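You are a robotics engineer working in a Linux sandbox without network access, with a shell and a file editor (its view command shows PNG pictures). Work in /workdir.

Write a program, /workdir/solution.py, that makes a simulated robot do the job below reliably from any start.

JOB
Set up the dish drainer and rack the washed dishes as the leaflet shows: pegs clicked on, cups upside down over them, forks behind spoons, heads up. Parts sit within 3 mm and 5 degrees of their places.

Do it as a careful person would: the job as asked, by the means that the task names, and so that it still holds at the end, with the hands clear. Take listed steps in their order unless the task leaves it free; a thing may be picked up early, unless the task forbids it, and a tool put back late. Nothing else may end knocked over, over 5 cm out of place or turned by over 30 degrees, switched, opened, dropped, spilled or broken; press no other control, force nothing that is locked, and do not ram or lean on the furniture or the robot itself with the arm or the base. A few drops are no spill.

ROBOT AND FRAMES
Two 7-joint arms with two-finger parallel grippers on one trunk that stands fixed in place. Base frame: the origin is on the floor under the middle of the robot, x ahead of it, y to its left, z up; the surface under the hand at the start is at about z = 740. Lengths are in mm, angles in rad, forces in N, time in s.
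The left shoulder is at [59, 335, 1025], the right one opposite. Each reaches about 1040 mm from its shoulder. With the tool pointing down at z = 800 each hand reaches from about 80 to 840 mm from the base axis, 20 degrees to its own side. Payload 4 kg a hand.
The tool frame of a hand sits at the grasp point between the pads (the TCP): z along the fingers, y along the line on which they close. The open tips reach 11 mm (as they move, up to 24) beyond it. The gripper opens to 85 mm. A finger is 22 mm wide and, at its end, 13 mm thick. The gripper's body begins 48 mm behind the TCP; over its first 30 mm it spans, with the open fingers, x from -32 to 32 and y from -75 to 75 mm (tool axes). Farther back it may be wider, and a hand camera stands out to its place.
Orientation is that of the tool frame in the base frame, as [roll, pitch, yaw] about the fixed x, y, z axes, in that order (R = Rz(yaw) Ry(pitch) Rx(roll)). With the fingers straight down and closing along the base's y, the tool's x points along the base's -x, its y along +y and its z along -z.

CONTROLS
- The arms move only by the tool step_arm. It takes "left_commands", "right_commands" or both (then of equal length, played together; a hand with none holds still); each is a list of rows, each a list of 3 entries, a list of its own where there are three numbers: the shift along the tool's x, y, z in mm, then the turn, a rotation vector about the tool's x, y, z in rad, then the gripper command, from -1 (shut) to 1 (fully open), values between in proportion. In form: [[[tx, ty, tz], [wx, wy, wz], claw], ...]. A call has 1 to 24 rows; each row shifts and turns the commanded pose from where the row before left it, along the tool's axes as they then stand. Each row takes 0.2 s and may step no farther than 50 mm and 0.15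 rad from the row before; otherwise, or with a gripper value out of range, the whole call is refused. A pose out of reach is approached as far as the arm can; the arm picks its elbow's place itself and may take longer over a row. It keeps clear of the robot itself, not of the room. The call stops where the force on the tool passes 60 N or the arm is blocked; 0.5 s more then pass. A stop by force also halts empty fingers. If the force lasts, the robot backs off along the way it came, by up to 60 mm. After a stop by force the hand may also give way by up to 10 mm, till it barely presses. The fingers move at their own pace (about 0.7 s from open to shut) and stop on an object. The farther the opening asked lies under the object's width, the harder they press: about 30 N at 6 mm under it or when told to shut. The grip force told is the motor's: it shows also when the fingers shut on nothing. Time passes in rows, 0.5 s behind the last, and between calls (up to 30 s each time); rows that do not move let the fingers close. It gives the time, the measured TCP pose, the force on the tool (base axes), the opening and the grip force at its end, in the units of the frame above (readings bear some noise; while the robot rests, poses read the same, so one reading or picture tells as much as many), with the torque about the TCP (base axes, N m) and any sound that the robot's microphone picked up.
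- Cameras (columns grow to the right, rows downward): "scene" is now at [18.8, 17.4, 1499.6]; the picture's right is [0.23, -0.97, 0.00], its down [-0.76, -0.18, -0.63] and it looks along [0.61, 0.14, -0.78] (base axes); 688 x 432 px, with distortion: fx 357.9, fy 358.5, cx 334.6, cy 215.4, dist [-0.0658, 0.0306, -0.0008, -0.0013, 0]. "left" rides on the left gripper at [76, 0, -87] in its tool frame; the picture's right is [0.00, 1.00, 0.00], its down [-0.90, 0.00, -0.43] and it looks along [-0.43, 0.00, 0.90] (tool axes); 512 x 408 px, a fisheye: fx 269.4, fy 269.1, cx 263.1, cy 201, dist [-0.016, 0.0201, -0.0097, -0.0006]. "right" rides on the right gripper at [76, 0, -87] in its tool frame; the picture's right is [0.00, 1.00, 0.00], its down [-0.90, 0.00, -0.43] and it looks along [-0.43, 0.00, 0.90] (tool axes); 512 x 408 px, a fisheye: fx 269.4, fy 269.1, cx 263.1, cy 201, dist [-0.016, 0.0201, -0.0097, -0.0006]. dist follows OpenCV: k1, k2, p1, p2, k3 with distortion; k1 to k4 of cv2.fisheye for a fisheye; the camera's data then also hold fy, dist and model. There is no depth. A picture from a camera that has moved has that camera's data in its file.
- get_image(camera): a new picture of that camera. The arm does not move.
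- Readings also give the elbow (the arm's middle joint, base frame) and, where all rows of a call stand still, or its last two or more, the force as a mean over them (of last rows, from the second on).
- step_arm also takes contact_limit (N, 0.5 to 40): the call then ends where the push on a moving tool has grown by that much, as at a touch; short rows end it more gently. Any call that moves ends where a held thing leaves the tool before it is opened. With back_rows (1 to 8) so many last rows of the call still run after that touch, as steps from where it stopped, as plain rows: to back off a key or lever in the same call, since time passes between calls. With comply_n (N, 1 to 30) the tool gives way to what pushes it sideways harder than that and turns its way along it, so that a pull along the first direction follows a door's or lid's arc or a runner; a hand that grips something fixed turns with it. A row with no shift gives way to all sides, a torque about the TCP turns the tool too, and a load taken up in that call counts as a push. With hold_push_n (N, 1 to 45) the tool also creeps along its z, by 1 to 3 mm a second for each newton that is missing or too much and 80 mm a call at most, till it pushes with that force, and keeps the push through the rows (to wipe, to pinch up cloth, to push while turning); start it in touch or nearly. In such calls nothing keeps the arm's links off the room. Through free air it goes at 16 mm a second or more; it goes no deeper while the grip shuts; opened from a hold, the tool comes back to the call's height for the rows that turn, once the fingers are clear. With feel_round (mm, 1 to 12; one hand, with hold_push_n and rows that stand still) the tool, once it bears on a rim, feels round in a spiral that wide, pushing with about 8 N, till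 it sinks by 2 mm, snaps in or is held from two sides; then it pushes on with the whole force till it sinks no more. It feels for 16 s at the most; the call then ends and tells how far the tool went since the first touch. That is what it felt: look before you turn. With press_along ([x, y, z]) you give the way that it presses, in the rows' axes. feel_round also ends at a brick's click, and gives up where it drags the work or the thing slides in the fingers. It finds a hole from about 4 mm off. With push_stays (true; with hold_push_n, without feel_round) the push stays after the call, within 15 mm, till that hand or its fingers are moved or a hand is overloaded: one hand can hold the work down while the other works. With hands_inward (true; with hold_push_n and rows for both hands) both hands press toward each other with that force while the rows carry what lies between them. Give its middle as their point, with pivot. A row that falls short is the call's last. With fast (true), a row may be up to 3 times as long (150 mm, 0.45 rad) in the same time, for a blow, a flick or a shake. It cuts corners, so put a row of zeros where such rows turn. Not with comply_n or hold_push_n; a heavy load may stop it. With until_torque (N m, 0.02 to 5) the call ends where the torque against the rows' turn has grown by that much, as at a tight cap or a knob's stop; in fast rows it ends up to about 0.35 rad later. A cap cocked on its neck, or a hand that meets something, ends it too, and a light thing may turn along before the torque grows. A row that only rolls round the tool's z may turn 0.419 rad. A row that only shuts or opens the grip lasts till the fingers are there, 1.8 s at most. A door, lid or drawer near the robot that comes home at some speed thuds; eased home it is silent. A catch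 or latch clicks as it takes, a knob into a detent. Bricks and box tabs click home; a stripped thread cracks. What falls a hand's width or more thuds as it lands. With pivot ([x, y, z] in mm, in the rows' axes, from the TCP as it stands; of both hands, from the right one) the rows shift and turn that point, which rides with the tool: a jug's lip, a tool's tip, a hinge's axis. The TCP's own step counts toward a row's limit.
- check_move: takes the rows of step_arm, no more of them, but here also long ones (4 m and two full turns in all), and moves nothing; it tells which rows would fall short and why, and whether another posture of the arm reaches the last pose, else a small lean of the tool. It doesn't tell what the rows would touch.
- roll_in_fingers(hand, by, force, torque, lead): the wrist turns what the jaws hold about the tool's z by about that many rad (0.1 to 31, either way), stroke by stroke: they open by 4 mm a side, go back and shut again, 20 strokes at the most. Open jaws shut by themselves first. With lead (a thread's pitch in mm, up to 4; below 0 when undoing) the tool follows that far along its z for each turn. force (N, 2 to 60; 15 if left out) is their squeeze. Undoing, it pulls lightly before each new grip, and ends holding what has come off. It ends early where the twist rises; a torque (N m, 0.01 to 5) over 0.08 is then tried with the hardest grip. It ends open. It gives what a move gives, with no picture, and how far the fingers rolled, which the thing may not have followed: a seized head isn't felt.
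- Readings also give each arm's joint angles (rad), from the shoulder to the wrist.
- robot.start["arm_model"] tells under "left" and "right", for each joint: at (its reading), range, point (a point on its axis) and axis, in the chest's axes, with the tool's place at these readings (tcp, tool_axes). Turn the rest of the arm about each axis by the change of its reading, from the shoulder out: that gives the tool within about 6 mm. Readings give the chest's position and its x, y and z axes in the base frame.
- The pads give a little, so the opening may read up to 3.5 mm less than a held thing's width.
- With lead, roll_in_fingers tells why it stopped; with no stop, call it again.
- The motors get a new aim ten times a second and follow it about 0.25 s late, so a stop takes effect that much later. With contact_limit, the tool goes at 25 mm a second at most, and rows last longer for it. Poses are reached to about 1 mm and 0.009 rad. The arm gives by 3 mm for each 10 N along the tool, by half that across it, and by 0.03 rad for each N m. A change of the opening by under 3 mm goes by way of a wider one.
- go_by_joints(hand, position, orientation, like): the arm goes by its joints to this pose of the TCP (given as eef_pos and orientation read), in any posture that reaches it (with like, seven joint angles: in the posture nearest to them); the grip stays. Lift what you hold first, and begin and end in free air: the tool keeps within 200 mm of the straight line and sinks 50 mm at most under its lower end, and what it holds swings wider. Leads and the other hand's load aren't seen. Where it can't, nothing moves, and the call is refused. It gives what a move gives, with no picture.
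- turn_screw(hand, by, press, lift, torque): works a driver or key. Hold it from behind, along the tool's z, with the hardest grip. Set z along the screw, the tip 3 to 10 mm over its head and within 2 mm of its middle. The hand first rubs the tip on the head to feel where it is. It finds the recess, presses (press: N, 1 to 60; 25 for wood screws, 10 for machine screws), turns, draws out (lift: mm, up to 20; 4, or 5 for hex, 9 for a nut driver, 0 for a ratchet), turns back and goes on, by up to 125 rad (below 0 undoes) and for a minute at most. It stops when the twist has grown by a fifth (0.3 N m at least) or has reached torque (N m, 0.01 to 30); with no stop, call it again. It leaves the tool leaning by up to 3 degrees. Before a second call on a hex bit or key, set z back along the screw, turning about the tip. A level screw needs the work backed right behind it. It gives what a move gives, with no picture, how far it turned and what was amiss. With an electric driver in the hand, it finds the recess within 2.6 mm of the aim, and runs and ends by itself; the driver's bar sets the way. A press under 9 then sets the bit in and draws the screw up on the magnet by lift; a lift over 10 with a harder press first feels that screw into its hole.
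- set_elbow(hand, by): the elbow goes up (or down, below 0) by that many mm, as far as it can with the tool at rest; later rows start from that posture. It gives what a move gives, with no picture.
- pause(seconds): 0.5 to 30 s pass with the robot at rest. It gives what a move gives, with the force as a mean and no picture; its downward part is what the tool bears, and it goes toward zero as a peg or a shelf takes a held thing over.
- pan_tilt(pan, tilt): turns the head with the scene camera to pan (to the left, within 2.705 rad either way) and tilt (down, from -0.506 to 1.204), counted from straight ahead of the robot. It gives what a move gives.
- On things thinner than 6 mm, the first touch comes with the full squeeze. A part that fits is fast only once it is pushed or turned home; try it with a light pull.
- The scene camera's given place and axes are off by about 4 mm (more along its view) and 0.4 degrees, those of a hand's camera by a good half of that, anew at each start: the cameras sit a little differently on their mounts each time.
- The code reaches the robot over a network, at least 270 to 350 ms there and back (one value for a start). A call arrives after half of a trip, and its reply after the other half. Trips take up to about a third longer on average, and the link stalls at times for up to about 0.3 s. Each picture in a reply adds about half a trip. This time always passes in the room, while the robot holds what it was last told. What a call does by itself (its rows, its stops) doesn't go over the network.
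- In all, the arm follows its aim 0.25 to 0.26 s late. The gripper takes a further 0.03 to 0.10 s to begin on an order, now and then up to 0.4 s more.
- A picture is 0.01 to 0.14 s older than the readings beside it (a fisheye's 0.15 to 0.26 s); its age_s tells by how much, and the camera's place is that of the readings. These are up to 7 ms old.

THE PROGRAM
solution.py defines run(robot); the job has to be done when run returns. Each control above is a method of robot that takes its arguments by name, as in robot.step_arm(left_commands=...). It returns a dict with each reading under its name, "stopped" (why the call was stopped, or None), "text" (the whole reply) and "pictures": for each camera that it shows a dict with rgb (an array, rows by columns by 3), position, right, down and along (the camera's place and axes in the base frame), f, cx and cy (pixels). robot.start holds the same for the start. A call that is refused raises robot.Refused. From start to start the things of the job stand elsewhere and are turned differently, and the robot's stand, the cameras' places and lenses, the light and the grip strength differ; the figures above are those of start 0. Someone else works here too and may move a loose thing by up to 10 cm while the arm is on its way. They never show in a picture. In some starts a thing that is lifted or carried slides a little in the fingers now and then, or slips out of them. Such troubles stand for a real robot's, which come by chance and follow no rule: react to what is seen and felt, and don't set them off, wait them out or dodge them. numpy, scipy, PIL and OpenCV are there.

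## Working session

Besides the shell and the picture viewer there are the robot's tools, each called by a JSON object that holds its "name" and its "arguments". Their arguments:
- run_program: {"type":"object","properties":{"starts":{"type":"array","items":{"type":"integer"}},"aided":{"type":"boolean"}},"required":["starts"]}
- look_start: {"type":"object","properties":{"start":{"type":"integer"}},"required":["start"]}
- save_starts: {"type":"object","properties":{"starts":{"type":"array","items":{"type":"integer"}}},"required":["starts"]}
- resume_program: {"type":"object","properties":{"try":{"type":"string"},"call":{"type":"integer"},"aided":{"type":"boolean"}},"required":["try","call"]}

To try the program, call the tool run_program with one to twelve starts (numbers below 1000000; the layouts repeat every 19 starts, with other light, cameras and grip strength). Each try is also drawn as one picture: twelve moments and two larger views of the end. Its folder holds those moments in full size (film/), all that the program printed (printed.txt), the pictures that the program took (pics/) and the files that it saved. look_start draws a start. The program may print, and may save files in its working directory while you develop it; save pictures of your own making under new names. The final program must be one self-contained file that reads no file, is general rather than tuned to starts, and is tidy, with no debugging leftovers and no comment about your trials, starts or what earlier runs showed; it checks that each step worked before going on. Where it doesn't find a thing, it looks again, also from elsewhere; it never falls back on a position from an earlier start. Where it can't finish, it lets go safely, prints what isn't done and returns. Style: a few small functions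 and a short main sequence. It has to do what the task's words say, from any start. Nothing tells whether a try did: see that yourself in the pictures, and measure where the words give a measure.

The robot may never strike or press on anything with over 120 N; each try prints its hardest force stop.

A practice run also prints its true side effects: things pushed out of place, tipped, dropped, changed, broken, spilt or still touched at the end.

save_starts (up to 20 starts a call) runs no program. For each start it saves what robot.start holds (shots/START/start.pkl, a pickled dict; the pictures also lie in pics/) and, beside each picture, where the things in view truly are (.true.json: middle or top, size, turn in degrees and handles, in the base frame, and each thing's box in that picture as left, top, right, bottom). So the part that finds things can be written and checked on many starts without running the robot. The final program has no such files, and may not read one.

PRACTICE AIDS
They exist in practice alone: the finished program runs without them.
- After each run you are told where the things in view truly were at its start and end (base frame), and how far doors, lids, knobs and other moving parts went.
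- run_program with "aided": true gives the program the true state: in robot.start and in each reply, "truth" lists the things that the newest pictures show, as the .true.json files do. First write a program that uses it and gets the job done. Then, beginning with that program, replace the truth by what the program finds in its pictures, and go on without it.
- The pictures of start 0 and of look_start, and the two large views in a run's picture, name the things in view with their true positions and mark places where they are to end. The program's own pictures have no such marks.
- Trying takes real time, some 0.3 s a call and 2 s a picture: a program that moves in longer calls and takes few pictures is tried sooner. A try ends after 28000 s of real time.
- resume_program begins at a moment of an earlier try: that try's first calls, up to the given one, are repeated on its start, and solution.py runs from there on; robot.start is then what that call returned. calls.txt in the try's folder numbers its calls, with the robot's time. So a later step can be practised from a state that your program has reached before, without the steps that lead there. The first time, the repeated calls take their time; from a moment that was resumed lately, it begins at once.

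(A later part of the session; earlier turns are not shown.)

```bash
cd /workdir && cat src/d_arm.py && cat src/e_plan.py
```

```text
# ---------------------------------------------------------------- the arms

UPPER_ARM, FOREARM, HAND = 420.8, 314.4, 309.5
TRUNK = 125.0
JOINT_LOW = np.array([-3.05, -2.19, -3.05, 0.04, -3.05, -2.04, -3.05])
JOINT_HIGH = np.array([3.05, 2.19, 3.05, 2.53, 3.05, 2.04, 3.05])
DOWN = turn(x=180)


def hand_pose(point, azimuth, lean):
    """Fingers down at the point, leaning towards the azimuth, with the camera on that side."""
    return shift(*point) @ turn(z=azimuth) @ turn(y=-lean) @ DOWN


class Arm:
    def __init__(self, robot, side):
        self.robot, self.side = robot, side
        self.outward = 1 if side == 'left' else -1
        self.signs = np.array([-1, 1, 1, 1, 1, 1, 1] if side == 'left' else [1, 1, -1, 1, -1, 1, -1])
        self.shoulder = np.array(robot.start['chest position']) + (60, 330 * self.outward, 0)
        self.bias = np.zeros(3)
        self.claw, self.clicked, self.tried = 1.0, False, []
        self.load = self.held = self.grasp = None
        self.read(robot.start)
        self.camera = inv(self.pose) @ camera_pose(robot.start['pictures'][side])

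    def read(self, reply):
        self.pose = shift(*(reply[f'{self.side}_eef_pos'] + self.bias))
        self.pose[:3, :3] = Rotation.from_euler('xyz', reply[f'{self.side}_orientation']).as_matrix()
        self.joints = np.array(reply[f'{self.side}_joint angles'])
        self.opening = reply[f'{self.side}_opening']
        self.force = np.array(reply[f'{self.side}_wrist_force'])
        if self.load:
            self.load.pose = self.pose @ self.held
        return reply

    @property
    def shape(self):
        return hand_shape(int(np.clip(round(self.opening), 0, 85)))

    def tool_pose(self, joints):
        a = joints * self.signs
        upper = spin(2, a[0]) @ spin(1, a[1]) @ spin(2, a[2])
        fore = upper @ spin(1, a[3])
        pose = np.eye(4)
        pose[:3, :3] = fore @ spin(2, a[4]) @ spin(1, a[5]) @ spin(2, a[6] + np.pi)
        pose[:3, 3] = self.shoulder + UPPER_ARM * upper[:, 2] + FOREARM * fore[:, 2] + HAND * pose[:3, 2]
        return pose

    def postures(self, pose):
        """Joint angles for the pose, for several places of the elbow and both of the wrist, and their strain."""
        swivel = np.radians(np.arange(-75, 76, 15))
        wrist = pose[:3, 3] - HAND * pose[:3, 2] - self.shoulder
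        reach = norm(wrist)
        along = wrist / reach
        up = np.array([0, 0, 1]) - along[2] * along
        aside = (np.outer(np.cos(swivel), up) + np.outer(np.sin(swivel), np.cross(along, up))) / norm(up)
        cosine = np.clip((UPPER_ARM ** 2 + reach ** 2 - FOREARM ** 2) / (2 * UPPER_ARM * reach), -1, 1)
        elbow = cosine * along + np.sqrt(1 - cosine ** 2) * aside
        a = np.zeros((len(swivel), 7))
        a[:, 0], a[:, 1] = np.arctan2(elbow[:, 1], elbow[:, 0]), np.arccos(elbow[:, 2].clip(-1, 1))
        axes = spin(2, a[:, 0]) @ spin(1, a[:, 1])
        fore = np.einsum('nji,nj->ni', axes, wrist - UPPER_ARM * elbow)
        a[:, 2], a[:, 3] = np.arctan2(fore[:, 1], fore[:, 0]), np.arctan2(norm(fore[:, :2], axis=1), fore[:, 2])
        rest = (axes @ spin(2, a[:, 2]) @ spin(1, a[:, 3])).transpose(0, 2, 1) @ pose[:3, :3]
        a[:, 4], a[:, 5] = np.arctan2(rest[:, 1, 2], rest[:, 0, 2]), np.arccos(rest[:, 2, 2].clip(-1, 1))
        a[:, 6] = np.arctan2(-rest[:, 2, 1], rest[:, 2, 0])
        flipped = a * (1, 1, 1, 1, 1, -1, 1) - np.pi * np.sign(a) * (0, 0, 0, 0, 1, 0, 1)
        joints = np.r_[a, flipped] * self.signs
        margin = np.minimum(joints - JOINT_LOW, JOINT_HIGH - joints)
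        strain = (np.tile(swivel, 2) ** 2 + 3 * (ramp(-margin / (.6, .4, .6, .45, .8, .5, .9), -1, 0) ** 2).sum(1)
                  + 4 * ramp(-joints[:, 3], -0.9, -0.2) ** 2 + 2 * ramp(-np.abs(joints[:, 5]), -0.45, 0) ** 2
                  + 2 * ramp(-self.outward * np.arctan2(wrist[1], wrist[0]), 0.5, 1.5))
        within_limits = (margin > (.1, .1, .1, .06, .2, .1, .2)).all(1) & (joints[:, 3] > 0.25)
        return joints, np.where(within_limits & (norm((wrist + self.shoulder)[:2]) > TRUNK), strain, np.inf)

    def posture(self, poses, near=None, weight=0.1):
        """The easiest joint angles at the first pose from which the others are reached too, and their strain."""
        options = [self.postures(pose) for pose in poses]
        joints = options[0][0]
        strain = np.max([strain + 100 * (np.abs(other - joints).max(1) > 2) for other, strain in options], axis=0)
        near = self.joints if near is None else near
        strain = strain + weight * np.abs(joints - near).sum(1) + 2.5 * (joints[:, 5] * near[5] < 0)
        return joints[strain.argmin()], strain.min() if strain.min() < 100 else np.inf

    def step(self, rows, **options):
        reply = self.read(self.robot.step_arm(**{f'{self.side}_commands': rows}, **options))
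        self.clicked |= 'snap' in reply['text']
        return reply

    def row(self, way):
        """The command row of a shift in the base frame."""
        return [(way @ self.pose[:3, :3]).tolist(), [0, 0, 0], self.claw]

    @property
    def still(self):
        return self.row(np.zeros(3))

    def wait(self, count=1):
        self.step([self.still] * count)

    def glide(self, target, stride=30.0, touch=None):
        """Goes straight to the target; tells whether it was stopped on the way."""
        while True:
            total = untwist(inv(self.pose) @ target)
            count = int(max(norm(total[:3]) / stride, norm(total[3:]) / 6)) + 1
            rows = [[(turn(*-total[3:] * i / count)[:3, :3] @ total[:3] / count).tolist(),
                     np.radians(total[3:] / count).tolist(), self.claw] for i in range(count)]
            rows.append(self.still)
            stopped = self.step(rows[:24], **({'contact_limit': touch} if touch else {}))['stopped']
            if stopped or len(rows) <= 25:
                return bool(stopped)

    def go(self, target, stride=30.0, within=2.5, touch=None):
        """Goes straight to the target through free air."""
        for attempt in range(3):
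            if self.glide(between(self.pose, target, 0.7) if attempt else target, stride, touch):
                raise Trouble(f'the {self.side} hand was stopped on its way')
            distance, angle = gap(self.pose, target)
            if distance < within and angle < 1:
                return
        if distance > 4 or angle > 2:
            raise Shortfall(f'the {self.side} hand fell short')

    def swing(self, pose, joints, splits=3):
        """Goes to the pose by the joints; where the robot finds no way, in shorter parts, and these straight at last."""
        angles = Rotation.from_matrix(pose[:3, :3]).as_euler('xyz')
        try:
            reply = self.robot.go_by_joints(hand=self.side, position=(pose[:3, 3] - self.bias).tolist(),
                                            orientation=angles.tolist(), like=joints.tolist())
        except self.robot.Refused:
            if not splits:
                return self.go(pose)
            halfway = (self.joints + joints) / 2
            self.swing(self.tool_pose(halfway), halfway, splits - 1)
            return self.swing(pose, joints, splits - 1)
        if self.read(reply)['stopped']:
            raise Trouble(f'the {self.side} arm was stopped: {reply["stopped"]}')

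    def jaws(self, opening):
        self.claw = float(np.clip(opening / 42.5 - 1, -1, 1))
        self.wait()

    def open_for(self, grasp):
        self.grasp = grasp
        self.jaws(grasp.opening)

    def look(self):
        data = self.robot.get_image(camera=self.side)['pictures'][self.side]
        return Picture(data, self.pose @ self.camera, (self.shape, self.pose))


# ---------------------------------------------------------------- planning

BACK_OFF = 45.0
OVERHEAD = 90.0


def clearance(bodies, things, limit=40.0):
    """The least distance of the bodies, each a (shape, pose), from the table and the things."""
    points = np.concatenate([moved(pose, shape.skin) for shape, pose in bodies])
    least = min(limit, points[:, 2].min() - TABLE)
    for thing in things:
        near = ((points - thing.middle) ** 2).sum(1) < (thing.kind.shape.radius + max(least, 0)) ** 2
        if near.any():
            least = min(least, thing.kind.shape.distance(moved(inv(thing.pose), points[near]), max(least, 0.1)))
    return least


def bodies_at(arm, pose):
    return [(arm.shape, pose)] + ([(arm.load.kind.shape, pose @ arm.held)] if arm.load else [])


def height_of(bodies):
    return min(moved(pose, shape.corners)[:, 2].min() for shape, pose in bodies) - TABLE


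def raised(arm, pose, height, give=None):
    """The pose higher up, and nearer to the shoulder (by give at most) where the arm's reach asks for that."""
    wrist = moved(pose, (0, 0, -HAND)) + (0, 0, height) - arm.shoulder
    spread = norm(wrist[:2])
    inward = np.clip(spread - np.sqrt(max(690 ** 2 - wrist[2] ** 2, 0)), 0, give or 0.7 * max(height - 40, 0))
    return shift(*-wrist[:2] / spread * inward, height) @ pose


def is_clear(arm, start, end, things, slack=2):
    """Whether the straight way is free, or at least not tighter than its start by more than the slack."""
    distance, angle = gap(start, end)
    length, done = distance + 4 * angle, 0.0
    room = clearance(bodies_at(arm, start), things)
    least = min(room, 8) - slack
    while done < length and room > least:
        done = min(done + max(room, 5), length)
        room = clearance(bodies_at(arm, between(start, end, done / length)), things)
    return room > least


def route(arm, target, joints, things):
    """Free poses over the hand and over the target, between which the arm can swing by its joints."""
    @functools.cache
    def escape(end, slack, height, inward):
        pose, near = (target, joints) if end else (arm.pose, arm.joints)
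        towards = (arm.shoulder - pose[:3, 3])[:2]
        top = shift(*towards / norm(towards) * inward) @ raised(arm, pose, height)
        top_joints, strain = arm.posture([top], near, 3)
        if (strain < np.inf and height_of(bodies_at(arm, top)) > OVERHEAD - 1
                and clearance(bodies_at(arm, top), things) > 25 and is_clear(arm, pose, top, things, slack)):
            return top, top_joints if end or height or inward else arm.joints

    def free(first, last):
        for share in np.linspace(0, 1, int(np.abs(last - first).max() / 0.1) + 3)[1:-1]:
            bodies, margin = bodies_at(arm, arm.tool_pose(first + share * (last - first))), 25 * np.sin(np.pi * share)
            if height_of(bodies) < OVERHEAD - 10 or clearance(bodies, things, 50) < 20 + margin:
                return False
        return True

    offsets = list(itertools.product((0, 30, 60, 100, 150, 220), (0, 70, 160)))
    pairs = sorted(itertools.product(offsets, repeat=2), key=lambda pair: sum(pair[0] + pair[1]))
    for slack, (first, last) in itertools.product((2, 6, 12), pairs):
        rise, fall = escape(0, slack, *first), escape(1, slack, *last)
        if rise and fall and free(rise[1], fall[1]):
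            return rise[0], *fall
    raise Trouble(f'no free way for the {arm.side} arm')


def travel(arm, target, things, near=None):
    """Takes the hand, with what it holds, over the things to the target, in a posture near the given one."""
    things = [thing for thing in things if thing is not arm.load]
    joints, strain = arm.posture([target]) if near is None else arm.posture([target], near, 3)
    if strain == np.inf:
        raise Trouble(f"out of the {arm.side} arm's reach")
    distance, angle = gap(arm.pose, target)
    if distance < 100 and angle < 25 and np.abs(joints - arm.joints).max() < 0.7:
        if is_clear(arm, arm.pose, target, things) or is_clear(arm, target, arm.pose, things):
            return arm.go(target)
    rise, fall, fall_joints = route(arm, target, joints, things)
    try:
        if gap(arm.pose, rise)[0] > 1:
            arm.go(rise, within=6)
    except Shortfall:
        if height_of(bodies_at(arm, arm.pose)) < OVERHEAD - 10:
            raise
    arm.swing(fall, fall_joints)
    if gap(fall, target)[0] > 1:
        arm.go(target)


@dataclass(eq=False)
class Grasp:
    """The tool's pose on a thing, the thing's width there, and the openings before and after holding it.
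    settling is how the tool's pose on the thing changes as the fingers squeeze."""
    pose: np.ndarray
    width: float
    opening: float
    release: float
    cost: float = 0.0
    settling: np.ndarray = field(default_factory=shift)

    @property
    def taking(self):
        return hand_shape(self.opening, self.width)

    @property
    def leaving(self):
        return hand_shape(self.release, self.width)


def pinch(frame, inset, width, opening, release, cost=0.0):
    """A grasp with the finger tips inset mm beyond the origin of the frame."""
    return Grasp(frame @ shift(z=inset - finger_tip(width)), width, opening, release, cost)


def rim_pinch(lean, side, cost=0.0):
    """A grasp on a plate's rim, which turns in the fingers till it lies flat on the pads."""
    before, after = (hand_pose((-58, 0, 19), 0, angle) @ turn(z=side) for angle in (lean, 61.5))
    return replace(pinch(before, 5, 4, 15, 12, cost), settling=after @ shift(z=-5.5) @ inv(before))


def usual_grasps(kind):
    if kind is RACK:
        return [pinch(hand_pose((-32, 0, 58), 0, lean), 14, 69, 82, 78, abs(lean - 20) / 60) for lean in (10, 20, 30, 40)]
    if kind is HOLDER:
        outside = [pinch(hand_pose((0, -lean / 3, 62), 90, lean), 14, 58, 80, 68, abs(lean) / 40)
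                   for lean in (-30, -15, 0, 15, 30, 45, 55)]
        dividers = [pinch(hand_pose((-13.75, 0, 78), 0, lean) @ shift(x=11 - 10.5 * np.cos(np.radians(lean))),
                          10.5 * np.sin(np.radians(lean)), 38, 54, 50, 3) for lean in (35, 45)]
        return outside + dividers
    if kind is PEG:
        return [pinch(hand_pose((0, 0, 36), 0, lean), 13, 14.5, 32, 26, abs(lean) / 20) for lean in (0, 15, 30)]
    if kind is PLATE:
        return [rim_pinch(50, side) for side in (90, -90)]
    if kind is CUP:
        base = [pinch(turn(x=180) @ hand_pose((0, 0, -16), 0, lean), 13, 51, 74, 63, abs(lean - 20) / 30)
                for lean in (0, 15, 30, 45)]
        return base + [pinch(hand_pose((0, 0, 58), 0, lean), 12, 57, 78, 74, lean / 30) for lean in (0, 20)]
    return [pinch(hand_pose((depth, 0, 90), 0, lean), 0, 11.4, 28, 18, abs(lean - 70) / 10 + 2 - depth)
            for lean in (65, 70, 75) for depth in (1.5, -1.5)]


def awkward_grasps(kind):
    """More grasps, for things that have fallen over or lie close to others."""
    if kind is RACK:
        return [pinch(hand_pose((-32, 0, 58), 0, lean), 14, 69, 82, 78, 3) for lean in (-20, -5, 55, 70)]
    if kind is HOLDER:
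        lying = [pinch(inv(HOLDER_LYING) @ hand_pose((0, 17, 44), 90, lean), 4, 78, 85, 85, 3) for lean in (-30, 0, 30)]
        return lying + [pinch(hand_pose((0, -37, 50), 90, lean), 14, 58, 80, 68, 3) for lean in (70, 90)]
    if kind is PEG:
        low = [pinch(hand_pose((0, 0, z), 0, lean), inset, 14.5, 28, 24, 3 - inset / 4)
               for z, lean, inset in ((36, 45, 6), (32, 62, 0.5), (32, 72, 2), (32, 95, 5))]
        tight = [pinch(hand_pose((0, 0, z), 0, 95), 5, 14, opening, 22, 5) for z, opening in ((48, 20), (22, 23))]
        return low + tight + [pinch(inv(PEG_LYING) @ hand_pose((0, y, 2), azimuth, 0), 0, 60, 70, 68, 5)
                              for y in (-6, 6) for azimuth in (84, 96)]
    if kind is PLATE:
        return [rim_pinch(lean, 90, 3) for lean in (42, 60)]
    if kind is CUP:
        return [pinch(turn(x=180) @ hand_pose((0, 0, -20), 0, 60), 10, 51, 70, 63, 3),
                pinch(hand_pose((0, 0, 58), 0, 85), 12, 57, 78, 74, 3)]
    on_edge = [pinch(hand_pose((0, 0, z), 90, 90), 2, 8, 18, 16, 5) for z in (65, 40, 15)]
    return on_edge + [pinch(hand_pose((depth, 0, z), 0, lean), 0, 11.4, 20, 17, 4) for z, lean, depth in
                      ((90, 75, -0.5), (90, 60, -2.5), (90, 90, 2), (65, 90, 2), (40, 90, 2), (15, 90, 2))]


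@functools.lru_cache(maxsize=None)
def grasps_of(kind, awkward):
    if not awkward:
        return usual_grasps(kind)
    grasps = grasps_of(kind, False) + awkward_grasps(kind)
    return grasps + [replace(grasp, pose=grasp.pose @ turn(z=180), cost=grasp.cost + 3) for grasp in grasps]


def symmetries(kind):
    return [turn(z=angle) for angle in range(0, 360, 15 if kind in TURNED else 180)]


@dataclass
class Hold:
    """A way to have the hand at a thing: its pose, the joints there and the cost."""
    pose: np.ndarray = None
    joints: np.ndarray = None
    cost: float = np.inf


def best_hold(arm, kind, pose, grip, hand, things, lift=70.0, least=0.5):
    """The easiest way to have the hand at grip on a thing at the pose, in reach and clear, also backed off or raised."""
    options = []
    if kind in CUTLERY:
        things = [thing for thing in things if not (thing.placed and thing.kind in CUTLERY)]
    for tool in [pose @ symmetry @ grip for symmetry in symmetries(kind)]:
        wrist = moved(tool, (0, 0, -HAND))
        if norm(wrist - arm.shoulder) < UPPER_ARM + FOREARM and wrist[2] > TABLE + 90 and height_of([(hand, tool)]) > 0:
            path = [tool, tool @ shift(z=-BACK_OFF), raised(arm, tool, lift)]
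            options.append((Hold(tool, *arm.posture(path, weight=0.02)), path))
    best = Hold()
    for hold, path in sorted(options, key=lambda option: option[0].cost):
        if hold.cost >= best.cost:
            break
        room = 20.0
        for tool in [path[0]] + [between(path[0], end, share) for end in path[1:] for share in (0.3, 0.6, 1)]:
            room = min(room, clearance([(hand, tool)], things, room))
            if room < least:
                break
        else:
            hold.cost += 16 / (room + 2) - 16 / 22
            best = min(best, hold, key=lambda option: option.cost)
    return best


@dataclass
class Plan:
    """An arm takes a thing with a grasp. It sets it down at a stop, or hands it over there, or goes to the goal."""
    cost: float = np.inf
    thing: Thing = None
    arm: Arm = None
    grasp: Grasp = None
    stop: np.ndarray = None
    taker: tuple = None


def hand_as_thing(shape, pose):
    return Thing(Kind('hand', 0, '', shape, []), pose)


def costs_at(ways, kind, pose, things, taking):
    """The cost of each way, an (arm, grasp), to take or to leave a thing at the pose; hopeless ways are left out.
    A way that has been tried more than once for the same place costs more."""
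    costs = {(arm, grasp): best_hold(arm, kind, pose, grasp.pose, grasp.taking if taking else grasp.leaving, things).cost
             + grasp.cost / 2 + 2 * max(arm.tried.count(grasp) - 1, 0) for arm, grasp in ways}
    return dict(sorted(((way, cost) for way, cost in costs.items() if cost < np.inf), key=lambda item: item[1]))


def direct_plan(thing, picks, puts):
    return min([Plan(picks[way] + puts[way], thing, *way) for way in picks if way in puts] + [Plan()],
               key=lambda plan: plan.cost)


def handover_plan(thing, picks, puts, things, spot):
    """One hand holds the thing level over the spot, and the other takes it from there."""
    best = Plan()
    for (giver, first), (taker, second) in itertools.product(list(picks)[:5], list(puts)[:8]):
        if giver is taker or first.pose[:3, 2] @ second.pose[:3, 2] > 0.1:
            continue
        for height in (200, 260, 320):
            cost = picks[giver, first] + puts[taker, second] + 4 + height / 150
            stop = shift(*spot[:2], TABLE + height) @ turn(x=90 * taker.outward * np.sign(second.pose[2, 2]))
            give = best_hold(giver, thing.kind, stop, first.pose, first.leaving, things, 0, 15) if cost < best.cost else Hold()
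            if give.cost < np.inf:
                others = things + [hand_as_thing(first.leaving, give.pose)]
                cost += (give.cost + best_hold(taker, thing.kind, stop, second.pose, second.taking, others, 0).cost) / 3
                best = min(best, Plan(cost, thing, giver, first, stop, (taker, second)), key=lambda plan: plan.cost)
    return best


def free_stands(scene, thing, near):
    """Free poses to let the thing go in, spot by spot: where its like stood at first, then on the table near a point."""
    kind, others = thing.kind, scene.others(thing)
    stances = kind.stances + kind.mishaps
    if kind in CUTLERY:
        stances = [(shift(z=4) @ FLAT, FULL_TURN), (ON_REST @ turn(z=45), FULL_TURN)]
    homes = ([home.pose] for home in sorted(scene.homes, key=lambda home: norm(home.middle - near))
             if home.kind in group_of(kind))
    spots = ([shift(*spot) @ turn(z=yaw) @ stance for stance, headings in stances for yaw in range(*headings, 45)]
             for spot in sorted(scene.spots, key=lambda spot: norm(spot - near)))
    for poses in itertools.chain(homes, spots):
        if free := [pose for pose in poses if clearance([(kind.shape, shift(z=17) @ pose)], others, 17) > 15]:
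            yield free


def stopover_plan(scene, thing, picks, puts, away=0.0):
    """Sets the thing down on a free spot, at least so far away, from where it can be taken to the goal."""
    best, kind, things = Plan(), thing.kind, scene.others(thing)
    stands = free_stands(scene, thing, (thing.middle + (1040, 0, 1480)) / 3)
    stands = (stops for stops in stands if gap(stops[0], thing.pose)[0] >= away)
    for stops in itertools.islice(stands, 40 if picks else 0):
        for stop in stops:
            leave = costs_at(list(picks)[:4], kind, stop, things, False)
            take = costs_at(puts, kind, stop, things, True) if leave else {}
            if take:
                first, second = direct_plan(thing, picks, leave), direct_plan(thing, take, puts)
                plan = Plan(first.cost + second.cost + 3, thing, first.arm, first.grasp, stop)
                best = min(best, plan, key=lambda option: option.cost)
        if best.cost < np.inf:
            break
    return best


def plan_for(scene, candidates, goal):
    """The easiest way to get one of the candidates to the goal; harder ways are only weighed if need be."""
    kind, spot = candidates[0].kind, moved(scene.the(DRAINER).pose, (-170, 0, 0)) * (1, 0.5, 1)

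    def rounds():
        for awkward in (False, True):
            ways = list(itertools.product(scene.arms, grasps_of(kind, awkward)))
            puts = costs_at(ways, kind, goal, scene.others(*candidates), False)
            starts = [(thing, costs_at(ways, kind, thing.pose, scene.others(thing), True)) for thing in candidates]
            yield [direct_plan(thing, picks, puts) for thing, picks in starts], 9 + 3 * awkward
            yield [handover_plan(thing, picks, puts, scene.others(thing), spot) for thing, picks in starts], 14
        yield [stopover_plan(scene, thing, picks, puts) for thing, picks in starts], np.inf

    best = Plan()
    for plans, good_enough in rounds():
        best = min([best] + plans, key=lambda plan: plan.cost)
        if best.cost < good_enough:
            return best
    return None


def clearing_plan(scene, blocked):
    """Sets down elsewhere a neighbour that touches the blocked thing or keeps the hand from it."""
    def room(thing):
        return blocked.kind.shape.distance(moved(inv(blocked.pose) @ thing.pose, thing.kind.shape.skin))

    def picks_of(thing, *without):
        ways = itertools.product(scene.arms, grasps_of(thing.kind, True))
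        return costs_at(ways, thing.kind, thing.pose, scene.others(thing, *without), True)

    for thing in sorted(scene.loose(), key=room):
        if thing is not blocked and (room(thing) < 10 or room(thing) < 50 and picks_of(blocked, thing)):
            picks = picks_of(thing)
            plan = stopover_plan(scene, thing, picks, picks, away=170)
            if plan.thing:
                return plan
    return None


def slides(scene, blocked):
    """Pieces of cutlery round the blocked one, each with a free slide; those that make most room by the handle first."""
    options = []
    for thing in [piece for piece in scene.loose(blocked.middle, 100) if piece.kind in CUTLERY]:
        skin, others = moved(thing.pose, thing.kind.shape.skin), scene.others(thing)
        handle = skin[thing.kind.shape.skin[:, 2] < 100]

        def rooms(points, things):
            return np.array([other.kind.shape.distance(moved(inv(other.pose), points), 22) for other in things])

        for way in np.r_[ring(14, 0, count=12), ring(26, 0, count=12)]:
            before, *later = (rooms(skin + share * way, others) for share in (0, 0.3, 0.6, 1))
            if (later > before.clip(None, 2) - 2).all() and norm(scene.spots - thing.middle - way, axis=1).min() < 45:
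                neighbours = scene.others(thing, scene.the(REST))
                gain = (rooms(handle + way, neighbours) - rooms(handle, neighbours)).sum()
                options.append((gain - norm(way) / 20, thing, way))
    return [option[1:] for option in sorted(options, key=lambda option: -option[0]) if option[0] > 0]


def finger_on(scene, thing):
    """The arm and the hold with which the shut fingers touch a piece of cutlery from above."""
    along = np.degrees(np.arctan2(thing.pose[1, 2], thing.pose[0, 2]))
    tips = [hand_pose(thing.middle + (0, 0, 3), azimuth, 0) @ shift(y=aside, z=-finger_tip(0))
            for azimuth in (along, along + 180) for aside in (-4, 0, 4)]
    return min([(arm, best_hold(arm, thing.kind, thing.pose, inv(thing.pose) @ tip, hand_shape(0), scene.others(thing)))
                for arm in scene.arms for tip in tips], key=lambda option: option[1].cost)
```

```bash
cd /workdir && cat dev/tail.py && cat src/b_models.py
```

```text
# ================= development tail
import pickle as _pk, time as _time, base64 as _b64, traceback as _tb
np.set_printoptions(suppress=True, precision=1, linewidth=200)
_KINDS = {k.name: k for k in (DRAINER, LEAFLET, REST, PLATE, CUP, HOLDER, FORK, SPOON, PEG, RACK)}
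_S = {'calls': 0, 'time': 0.0, 'scene': None, 'pic': 0}
_LOG = []
def _log(*a): _LOG.append(' '.join(map(str, [f"[{_S['calls']} {_S['time']:.0f}s]", *a])).replace('np.float64', '').replace('array', '') + '\n'); open('log.txt', 'a').write(_LOG[-1])
class _Cap(Exception): pass
class _Proxy:
    def __init__(s, r): s.r = r; s.start = r.start; s.Refused = r.Refused
    def __getattr__(s, name):
        def call(**k):
            if _S['time'] > _S.get('until', 1e9): _S['until'] = 1e9; raise _Cap()
            rep = getattr(s.r, name)(**k); _S['calls'] += 1; _S['time'] = rep.get('time_s', _S['time'])
            extra = {a: (np.round(b, 2) if a == 'press_along' else b) for a, b in k.items() if 'commands' not in a} if name == 'step_arm' else {}
            extra_text = [l for l in rep['text'].split('\n') if any(w in l.lower() for w in ('sound', 'click', 'thud', 'felt', 'feel', 'sank', 'slid', 'heard'))]
            if (rep.get('stopped') and 'as much as was asked' not in rep['stopped']) or [l for l in extra_text if 'stopped' not in l] or __import__('sys')._getframe(2).f_code.co_name == 'press_home': _log('   ~', name, extra, (rep.get('stopped') or '').split(';')[0][-60:], [l for l in extra_text if 'stopped' not in l], *[(np.array(rep[a.side + '_eef_pos']) - _S['tg'], np.array(rep[a.side + '_wrist_force'])) for a in _S['scene'].arms if a.side + '_commands' in k and 'tg' in _S])
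            if 'hold_push_n' in extra and _VERBOSE: print(rep['text'])
            return rep
        return call
def _state(sc):
    return dict(things=[(t.kind.name, t.pose, t.placed, t.grain, t.fallen) for t in sc.things], spots=sc.spots, homes=[(t.kind.name, t.pose) for t in sc.homes], head=sc.head_error,
                arms=[(a.camera, a.bias, a.claw, sc.things.index(a.load) if a.load in sc.things else None, a.held) for a in sc.arms], grasps=[a.grasp and (a.grasp.pose, a.grasp.width, a.grasp.opening, a.grasp.release) for a in sc.arms], calls=_S['calls'])
def _restore(sc, st):
    sc.things = [Thing(_KINDS[n], *r) for n, *r in st['things']]; sc.spots = st['spots']; sc.homes = [Thing(_KINDS[n], p) for n, p in st['homes']]; sc.head_error = st['head']; _S['calls'] = st['calls'] + 1
    for a, (a.camera, a.bias, a.claw, i, a.held) in zip(sc.arms, st['arms']):
        a.load = None if i is None else sc.things[i]; a.read(sc.robot.start)
    for a, g in zip(sc.arms, st.get('grasps', ())): a.grasp = g and Grasp(*g)
def _keep(pic, side, arm=None):
    _S['pic'] += 1; pic.calls = _S['calls']
    import sys
    d = dict(pic.data); d['rgb'] = cv2.imencode('.png', d['rgb'])[1]
    _pk.dump(dict(data=d, pose=pic.pose, side=side, tool=arm and arm.pose, opening=arm and arm.opening, state=_state(_S['scene']),
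                  where=[sys._getframe(i).f_code.co_name for i in (2, 3, 4)]), open(f"p{_S['calls']:04d}.pkl", 'wb'))
    return pic
_glide = Arm.glide
def _glide2(s, target, stride=30.0, touch=None):
    r = _glide(s, target, stride, touch)
    if r and (touch != 4 or s.load and s.load.kind is PEG): _log('   touch' if touch == 4 else '   STOP', s.side, 'at', s.pose[:3, 3], 'rel', untwist(inv(target) @ s.pose), 'F', s.force, 'open', round(s.opening, 1))
    return r
Arm.glide = _glide2
_look = Arm.look
Arm.look = lambda s: _keep(_look(s), s.side, s)
_head = Scene.head_picture
Scene.head_picture = lambda s, view=HEAD_VIEWS[0], arm=None: _keep(_head(s, view, arm), 'scene', arm)
def _wrap(name, before=None, after=None):
    f = globals()[name]
    def g(*a, **k):
        b = before and before(*a, **k); t = _time.time()
        r = f(*a, **k)
        after and after(r, b, _time.time() - t, *a, **k)
        return r
    globals()[name] = g
def _desc(t): return f"{t.kind.name}@{t.middle.round()}"
_ls = least_squares
def least_squares(*a, **k):
    r = _S['ls'] = _ls(*a, **k); return r
_wrap('calibrate', None, lambda r, b, t, sc, p: _log('calib', len(_S['ls'].fun), round(np.sqrt(np.mean(_S['ls'].fun[:-18] ** 2)), 2), _S['ls'].x[:3], [round(norm(a.bias), 1) for a in sc.arms], untwist(sc.head_error), 'tray', sc.things[0].pose[:2, 3], round(heading(sc.things[0].pose), 2)))
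_wrap('survey', None, lambda r, b, t, sc: _log('survey', len(sc.things), f'{t:.0f}s'))
def _gi(k, g): return next(i for i, h in enumerate(grasps_of(k, True)) if np.allclose(h.pose, g.pose))
_wrap('plan_for', None, lambda r, b, t, *a: _log('PLAN', *((_desc(r.thing), r.arm.side, 'grasp', _gi(r.thing.kind, r.grasp), f'cost {r.cost:.1f}', 'stop' * (r.stop is not None), r.taker and _gi(r.thing.kind, r.taker[1])) if r else ['none']), f'{t:.0f}s'))
_wrap('clearing_plan', None, lambda r, b, t, *a: _log('CLEARING', r and (_desc(r.thing), r.arm.side, _gi(r.thing.kind, r.grasp), r.stop[:3, 3]), f'{t:.0f}s'))
_wrap('review_cutlery', lambda sc, p, th: [(t, t.kind) for t in th], lambda r, b, t, sc, p, th: b and _log('  multi', *[k.name + ':' + ('GONE' if x not in sc.things else 'ok' + '!' * (x.kind is not k)) for x, k in b]))
_wrap('finger_on', None, lambda r, b, t, sc, th: _log('NUDGE', _desc(th), r[0].side, round(r[1].cost, 1), *[w for x, w in _S['slides'] if x is th][:1]))
_wrap('slides', None, lambda r, b, t, sc, th: (_S.update(slides=r), _log('  slides', len(r), f'{t:.0f}s')))
_wrap('find_fallen', lambda pics, *a: _pk.dump(dict(calls=[p.calls for p in pics], kind=a[0][0].name, point=a[1], state=_state(_S['scene'])), open(f"ff{_S['calls']:04d}_{len(a[2])}.pkl", 'wb')), lambda r, b, t, pics, k, pt, th: _log('FALLEN', k[0].name, 'near', pt.round(), '->', r and (_desc(r), 'up', r.pose[2, :3].round(2).tolist()), f'{t:.0f}s'))
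_wrap('review', lambda sc, p, th: [(t, t.kind, t.pose) for t in th], lambda r, b, t, sc, p, th: _log('  review', *[f"{k.name[:5]}:" + ('GONE' if x not in sc.things else '-' if x.pose is q else f'{gap(q, x.pose)[0]:.1f}' + '!' * (x.kind is not k)) for x, k, q in b]))
_wrap('close_on', None, lambda r, b, t, arm, th, g, tg: _log('  closed', round(arm.opening, 1), 'of', g.width, 'slide', untwist(arm.held @ g.settling @ g.pose), 'F', arm.force))
def _fit(r, b, f): return f'{untwist(inv(f) @ r.pose @ inv(b) @ f)} match {r.match:.2f} view {r.in_view:.2f}'
_wrap('check_load', lambda sc, arm, p: arm.load.pose, lambda r, b, t, sc, arm, p: _log('  load', _fit(_S['fit'], b, arm.pose), f'open {arm.opening:.1f}'))
_wrap('follow_drainer', lambda sc, *a: sc.things[0].pose, lambda r, b, t, sc, *a: _log('  head' if len(a) > 1 else '  host', _fit(_S['fit'], b, b), 'now', sc.things[0].pose[:2, 3], round(heading(sc.things[0].pose), 2), f'{t:.0f}s'))
_wrap('follow_stud', lambda sc, *a: sc.things[0].pose, lambda r, b, t, sc, *a: _log('  stud', (sc.things[0].pose - b)[:2, 3]))
_wrap('track', None, lambda r, b, t, *a: _S.update(fit=r))
_wrap('check_place', lambda sc, a, th, st, pl: th.pose, lambda r, b, t, sc, a, th, st, pl: _log('  place', _fit(_S['fit'], sc.the(st.host).pose @ pl, sc.the(st.host).pose @ shift(*pl[:3, 3])), 'dr', moved(b, th.kind.shape.middle) - th.middle))
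_wrap('seat', lambda arm, ab, tg, k, n: (_S.update(tg=tg[:3, 3]), _S['calls'])[1], lambda r, b, t, arm, ab, tg, k, n: _log('  seat', r, 'calls', _S['calls'] - b, 'to', arm.pose[:3, 3] - tg[:3, 3], f'{gap(arm.pose, tg)[1]:.1f}deg F', arm.force))
def _checkpoint(sc): _pk.dump(_state(sc), open(f"ck{_S['calls']:04d}.pkl", 'wb')); _log('checkpoint', f"real {_time.time() - _T0:.0f}s mem {__import__('resource').getrusage(0).ru_maxrss // 1024}")
_wrap('fill', lambda sc, *a: _checkpoint(sc))
_wrap('clear_hands', lambda sc: _log('CLEAR', [(a.load and a.load.kind.name, round(a.opening, 1), a.pose[:3, 3]) for a in sc.arms]))
_take = take
_RNG = np.random.default_rng()
def take(sc, arm, thing, grasp):
    _take(sc, arm, thing, grasp)
    if thing.kind.name.split()[-1] in _DROP and not thing.fallen and _S.pop('fresh', _ONLY):
        _DROP.remove(thing.kind.name.split()[-1])
        to = (sc.things[0].middle - thing.middle)[:2]; to = to / norm(to) * _RNG.uniform(0, 70)
        up = shift(*to, max(100 - height_of(bodies_at(arm, arm.pose)), 0)) @ arm.pose
        arm.glide(shift(z=up[2, 3] - arm.pose[2, 3]) @ arm.pose)
        a, tilt = _RNG.uniform(0, 6.3), _RNG.uniform(0, 1) * {CUP: 60, HOLDER: 45}.get(thing.kind, 25)
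        arm.glide(nudged(up, shift(*up[:3, 3]), [0, 0, 0, tilt * np.cos(a), tilt * np.sin(a), 0]))
        _log('DROP', _desc(thing), f'tilt {tilt:.0f}')
        arm.jaws(85); arm.wait(3)
        if thing.kind is PLATE: arm.glide(arm.pose @ shift(z=-40))
        arm.jaws(0); raise Trouble('dropped on purpose')
_T0 = _time.time()
_print = print
def print(*a): _log('!!', *a, 'fit', _S.get('fit') and (round(_S['fit'].match, 2), round(_S['fit'].in_view, 2)))
def run(robot):
    proxy = _Proxy(robot)
    if _RESUME:
        proxy.start = dict(robot.pause(seconds=0.5))
        dummy = dict(position=np.array([0, 0, 1500.]), right=[0, -1, 0], down=[-1, 0, 0], along=[0, 0, -1], rgb=np.zeros((50, 50, 3), np.uint8), f=100, fy=100, cx=25, cy=25, dist=[0] * 5, model='p')
        proxy.start['pictures'] = dict(left=dummy, right=dummy)
    sc = _S['scene'] = Scene(proxy)
    try:
        if _RESUME: _restore(sc, _pk.loads(_b64.b64decode(_RESUME)))
        else: prepare(sc)
        if not sc.the(REST): sc.things.append(cutlery_rest(sc.things))
        n = 0
        if 'experiment' in globals(): experiment(sc)
        while _ONLY and _DROP:
            kind = next(k for k in _KINDS.values() if k.name.endswith(_DROP[0])); left = len(_DROP)
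            try:
                thing = _RNG.choice([t for t in sc.loose() if t.kind is kind and not t.fallen]); sc.handled = thing
                arm, grasp = next(iter(costs_at(itertools.product(sc.arms, grasps_of(kind, False)), kind, thing.pose, sc.others(thing), True)))
                take(sc, arm, thing, grasp)
            except (Trouble, StopIteration, ValueError) as e:
                print(e); _DROP[:] = _DROP[len(_DROP) == left:]
                with contextlib.suppress(Trouble):
                    clear_hands(sc); look_for_lost(sc)
        for step in STEPS:
            for place in step.places[:_FEW.count(step.kind.name.split()[-1]) or int(step.kind in (RACK, HOLDER)) if _FEW else 9]:
                if any(t.placed and t.kind is step.kind and norm(t.pose[:3, 3] - (sc.the(step.host).pose @ place)[:3, 3]) < 10 for t in sc.things): continue
                if n < _COUNT and step.kind.name not in _SKIP and not _ONLY and _S['time'] < _CAPS[1]:
                    n += 1; _S['fresh'] = True; _S['until'] = _S['time'] + _CAPS[0]
                    try: fill(sc, step, place); _S['until'] = 1e9
                    except (Trouble, _Cap) as e:
                        _log('!! FAILED', repr(e)); _S['until'] = 1e9
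                        if step.kind in (RACK, HOLDER): _SKIP.extend(s.kind.name for s in STEPS if s.host is step.kind)
                        with contextlib.suppress(Trouble): clear_hands(sc)
        _checkpoint(sc)
        clear_hands(sc)
        _log('FINISHED')
    except Exception:
        _log(_tb.format_exc()[-700:])
    open('log.txt', 'w').write(''.join(_LOG)); _print(''.join(l for l in _LOG if any(w in l for w in ('FAILED', 'FINI', 'Trace')))[-700:])
# ---------------------------------------------------------------- the things
# The drainer's frame has its origin on the table under its middle, x to the back and y to the left.

FLOOR = 8.0
STUDS = [(-66.0, y) for y in (120, 40, -40, -120)]
STUD_TOP = 17.0
RACK_PLACE = shift(48, 74, FLOOR)
HOLDER_PLACE = shift(48, -86, FLOOR)
DOWELS = [(x, y) for x in (-32, 32) for y in (-64, -32, 0, 32, 64)]
CELLS = [(x, y) for x in (13.75, -13.75) for y in (34.3, 0, -34.3)]


def walls(xs, ys, top, thick=3):
    return ([box((x - thick * (x == xs[1]), x + thick * (x == xs[0])), ys, (0, top)) for x in xs]
            + [box(xs, (y - thick * (y == ys[1]), y + thick * (y == ys[0])), (0, top)) for y in ys])


def drainer_shape():
    tall, low = ((14.6, 81.4), (-143.6, -28.4), 23), ((5.5, 90.5), (-2.5, 150.5), 12)
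    solids = [box((-110, 110), (-165, 165), (0, FLOOR))] + walls((-110, 110), (-165, 165), 18)
    solids += walls(*tall) + walls(*low) + [cone(4, FLOOR, 4, STUD_TOP, x, y) for x, y in STUDS]
    rim = [((x, -153, 18), (x, 153, 18)) for x in (-110, 110)] + [((-98, y, 18), (98, y, 18)) for y in (-165, 165)]
    studs = [line for x, y in STUDS for line in loop(ring(4, STUD_TOP, x, y))]
    return Shape(solids, rim + studs + rectangle(*tall))


def leaflet_shape():
    outline = loop([(0, -210, 4), (0, 210, 4), (153, 210, 264), (153, -210, 264)])
    return Shape([np.r_[box((0, 170), (-210, 210), (0,)), box((153, 170), (-210, 210), (264,))]], outline)


def rest_shape():
    rails = [box((x, x + 10), (-127, 127), (0, 14)) for x in (-72, 0)]
    return Shape(rails + [box((-62, 0), (y, y + 10), (0, 10)) for y in (-126, 116)])


def rack_shape():
    bars = [((x - 6, x + 6), (-72, 72), (0, 12)) for x in (-32, 32)]
    bars += [((-26, 26), (y - 6, y + 6), (0, 12)) for y in (-66, 66)]
    dowels = [(2.5, 12, 2.5, 76, x, y) for x, y in DOWELS]
    lines = rectangle((-38, 38), (-72, 72), 12) + rectangle((-26, 26), (-60, 60), 12)
    return Shape([box(*bar) for bar in bars] + [cone(*dowel) for dowel in dowels], lines, dowels)


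def holder_shape():
    outside = (-29, 29), (-53, 53), (0, 78)
    mouths = [line for x, y in CELLS for line in rectangle((x - 12.3, x + 12.3), (y - 15.7, y + 15.7), 78)]
    return Shape([box(*outside)], box_edges(*outside) + mouths)


def round_shape(profile, circles=()):
    """A turned shape from its profile of (radius, height); the circles show as edges besides its outline."""
    flanks = [(*low, *high, 0, 0) for low, high in zip(profile, profile[1:])]
    normals = [(0, -1)] + [(z1 - z0, r0 - r1) for r0, z0, r1, z1, _, _ in flanks] + [(0, 1)]
    rims = [(*corner, normals[i:i + 2]) for i, corner in enumerate(profile)]
    lines = [line for circle in circles for line in loop(ring(*circle, count=72))]
    return Shape([cone(*flank) for flank in flanks], lines, flanks, rims)


def cutlery_shape(head, outline, depth):
    """The handle's end is the origin; z runs up to the head and y across the width."""
    handle = (-4, 4), (-5.7, 5.7), (0, 93)
    neck = [((0, y, 95), (0, y, 113)) for y in (-3, 3)]
    slab = np.r_[[(x, y, z) for x in (-depth / 2, depth / 2) for _, y, z in head]]
    solids = [box(*handle), box((-1.5, 1.5), (-3, 3), (93, 114)), slab]
    return Shape(solids, box_edges(*handle) + neck + outline)


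def fork_shape():
    sides = [[(0, s * 3, 113.5), (0, s * 10.5, 120.5), (0, s * 10.5, 128), (0, s * 9.3, 155)] for s in (-1, 1)]
    outline = [line for side in sides for line in zip(side, side[1:])]
    outline += [((0, y - 1.4, 127.7), (0, y + 1.4, 127.7)) for y in (-5.85, 0, 5.85)]
    return cutlery_shape(sides[0] + sides[1], outline, 0.6)


def spoon_shape():
    bowl = [(0, 13 * y, 134.5 + 20.5 * z) for y, z, _ in ring(1, 0)]
    return cutlery_shape(bowl, loop(bowl), 3)


def plate_shape():
    inner, outer = ring(49, 12.5, count=16), ring(64.5, 20.5, count=16)
    sectors = np.stack([inner, outer, np.roll(inner, 1, 0), np.roll(outer, 1, 0)], 1)
    solids = [cone(40, 0, 49, 14)] + [np.r_[sector, sector + (0, 0, 1.5)] for sector in sectors]
    return Shape(solids, rims=[(62, 20.6, [(-1, 1)]), (64.5, 23, [(1, -1)])])


@dataclass(eq=False)
class Kind:
    """A sort of thing. Stances are the ways it stands ready, mishaps the ways it may lie after a fall;
    each is a pose over the table with the range of headings to look for."""
    name: str
    count: int
    colour: str
    shape: Shape
    stances: list
    mishaps: list = field(default_factory=list)


UPRIGHT = np.eye(4)
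ROUND, HALF_TURN, FULL_TURN = (0, 1), (-90, 90), (-180, 180)
FLAT = shift(-77.5, 0, 4) @ turn(y=90)
CUP_OVER = shift(z=72) @ turn(x=180)
PEG_LYING = shift(-30, 0, 11) @ turn(y=95)
HOLDER_LYING = shift(-39, 0, 29) @ turn(y=90)
ON_REST = shift(z=14) @ FLAT
DRAINER = Kind('drainer', 1, 'grey', drainer_shape(), [(UPRIGHT, (-48, 49))])
LEAFLET = Kind('leaflet', 1, 'pale', leaflet_shape(), [])
REST = Kind('cutlery rest', 1, 'beech', rest_shape(), [])
PLATE = Kind('plate', 4, 'white', plate_shape(), [(UPRIGHT, ROUND)])
CUP = Kind('cup', 4, 'blue', round_shape([(21.2, 0), (23.2, 2.8), (28.9, 72)], [(21.2, 0), (25.9, 72)]),
           [(UPRIGHT, ROUND), (CUP_OVER, ROUND)], [(shift(-36, 0, 22) @ turn(y=84.8), FULL_TURN)])
HOLDER = Kind('cutlery holder', 1, 'pale', holder_shape(), [(UPRIGHT, HALF_TURN)], [(HOLDER_LYING, FULL_TURN)])
FORK = Kind('fork', 3, 'pale', fork_shape(), [(ON_REST, (-45, 46))], [(FLAT, FULL_TURN)])
SPOON = Kind('spoon', 3, 'pale', spoon_shape(), FORK.stances, FORK.mishaps)
CUTLERY = [FORK, SPOON]
PEG = Kind('peg', 4, 'pale', round_shape([(11, 0), (9.6, 12), (8, 12.7), (6.3, 54), (3.1, 60)], [(8, 12.7)]),
           [(UPRIGHT, ROUND)], [(PEG_LYING, FULL_TURN)])
RACK = Kind('plate rack', 1, 'beech', rack_shape(), [(UPRIGHT, HALF_TURN)])
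TURNED = [PLATE, CUP, PEG]


@dataclass(eq=False)
class Thing:
    """grain is the size of a pixel in the best picture of the thing."""
    kind: Kind
    pose: np.ndarray
    placed: bool = False
    grain: float = np.inf
    fallen: bool = False

    @property
    def middle(self):
        return moved(self.pose, self.kind.shape.middle)


def finger_tip(opening):
    """How far the finger tips reach beyond the TCP."""
    return np.sqrt(57.15 ** 2 - (opening / 2 - 5.5) ** 2) - 33.0


@functools.lru_cache(maxsize=None)
def hand_shape(*openings):
    """The gripper with its camera and wrist in the tool frame, with fingers at each of the openings."""
    solids = [np.r_[box((-20, 20), (-13, 13), (-48,)), box((-32, 32), (-41, 41), (-78, -95))],
              cone(38, -150, 38, -95), cone(42, -310, 42, -150), box((-57, -35), (-18, 18), (-120, -81)),
              box((35, 98), (-18, 18), (-117, -89)), box((30, 83), (-48, 48), (-173, -147))]
    for opening, side in itertools.product(openings, (-1, 1)):
        tip, half = finger_tip(opening), opening / 2
        knuckle = np.interp(opening, [0, 40, 85], [55, 60, 61]), np.interp(opening, [0, 40, 85], [-63, -73, -87])

        def plate(width, *corners):
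            return [(x, side * y, z) for x in (-width, width) for y, z in corners]
        solids += [plate(11, (half, tip), (half + 9.5, tip), (half + 13, tip - 6), (half + 13, tip - 38),
                         (half, tip - 38)),
                   plate(17, (half + 2, tip - 38), (half + 13, tip - 30), (half + 37, tip - 33),
                         (knuckle[0] + 7, knuckle[1]), (knuckle[0], knuckle[1] - 7), (8, -80))]
    return Shape(solids)
```

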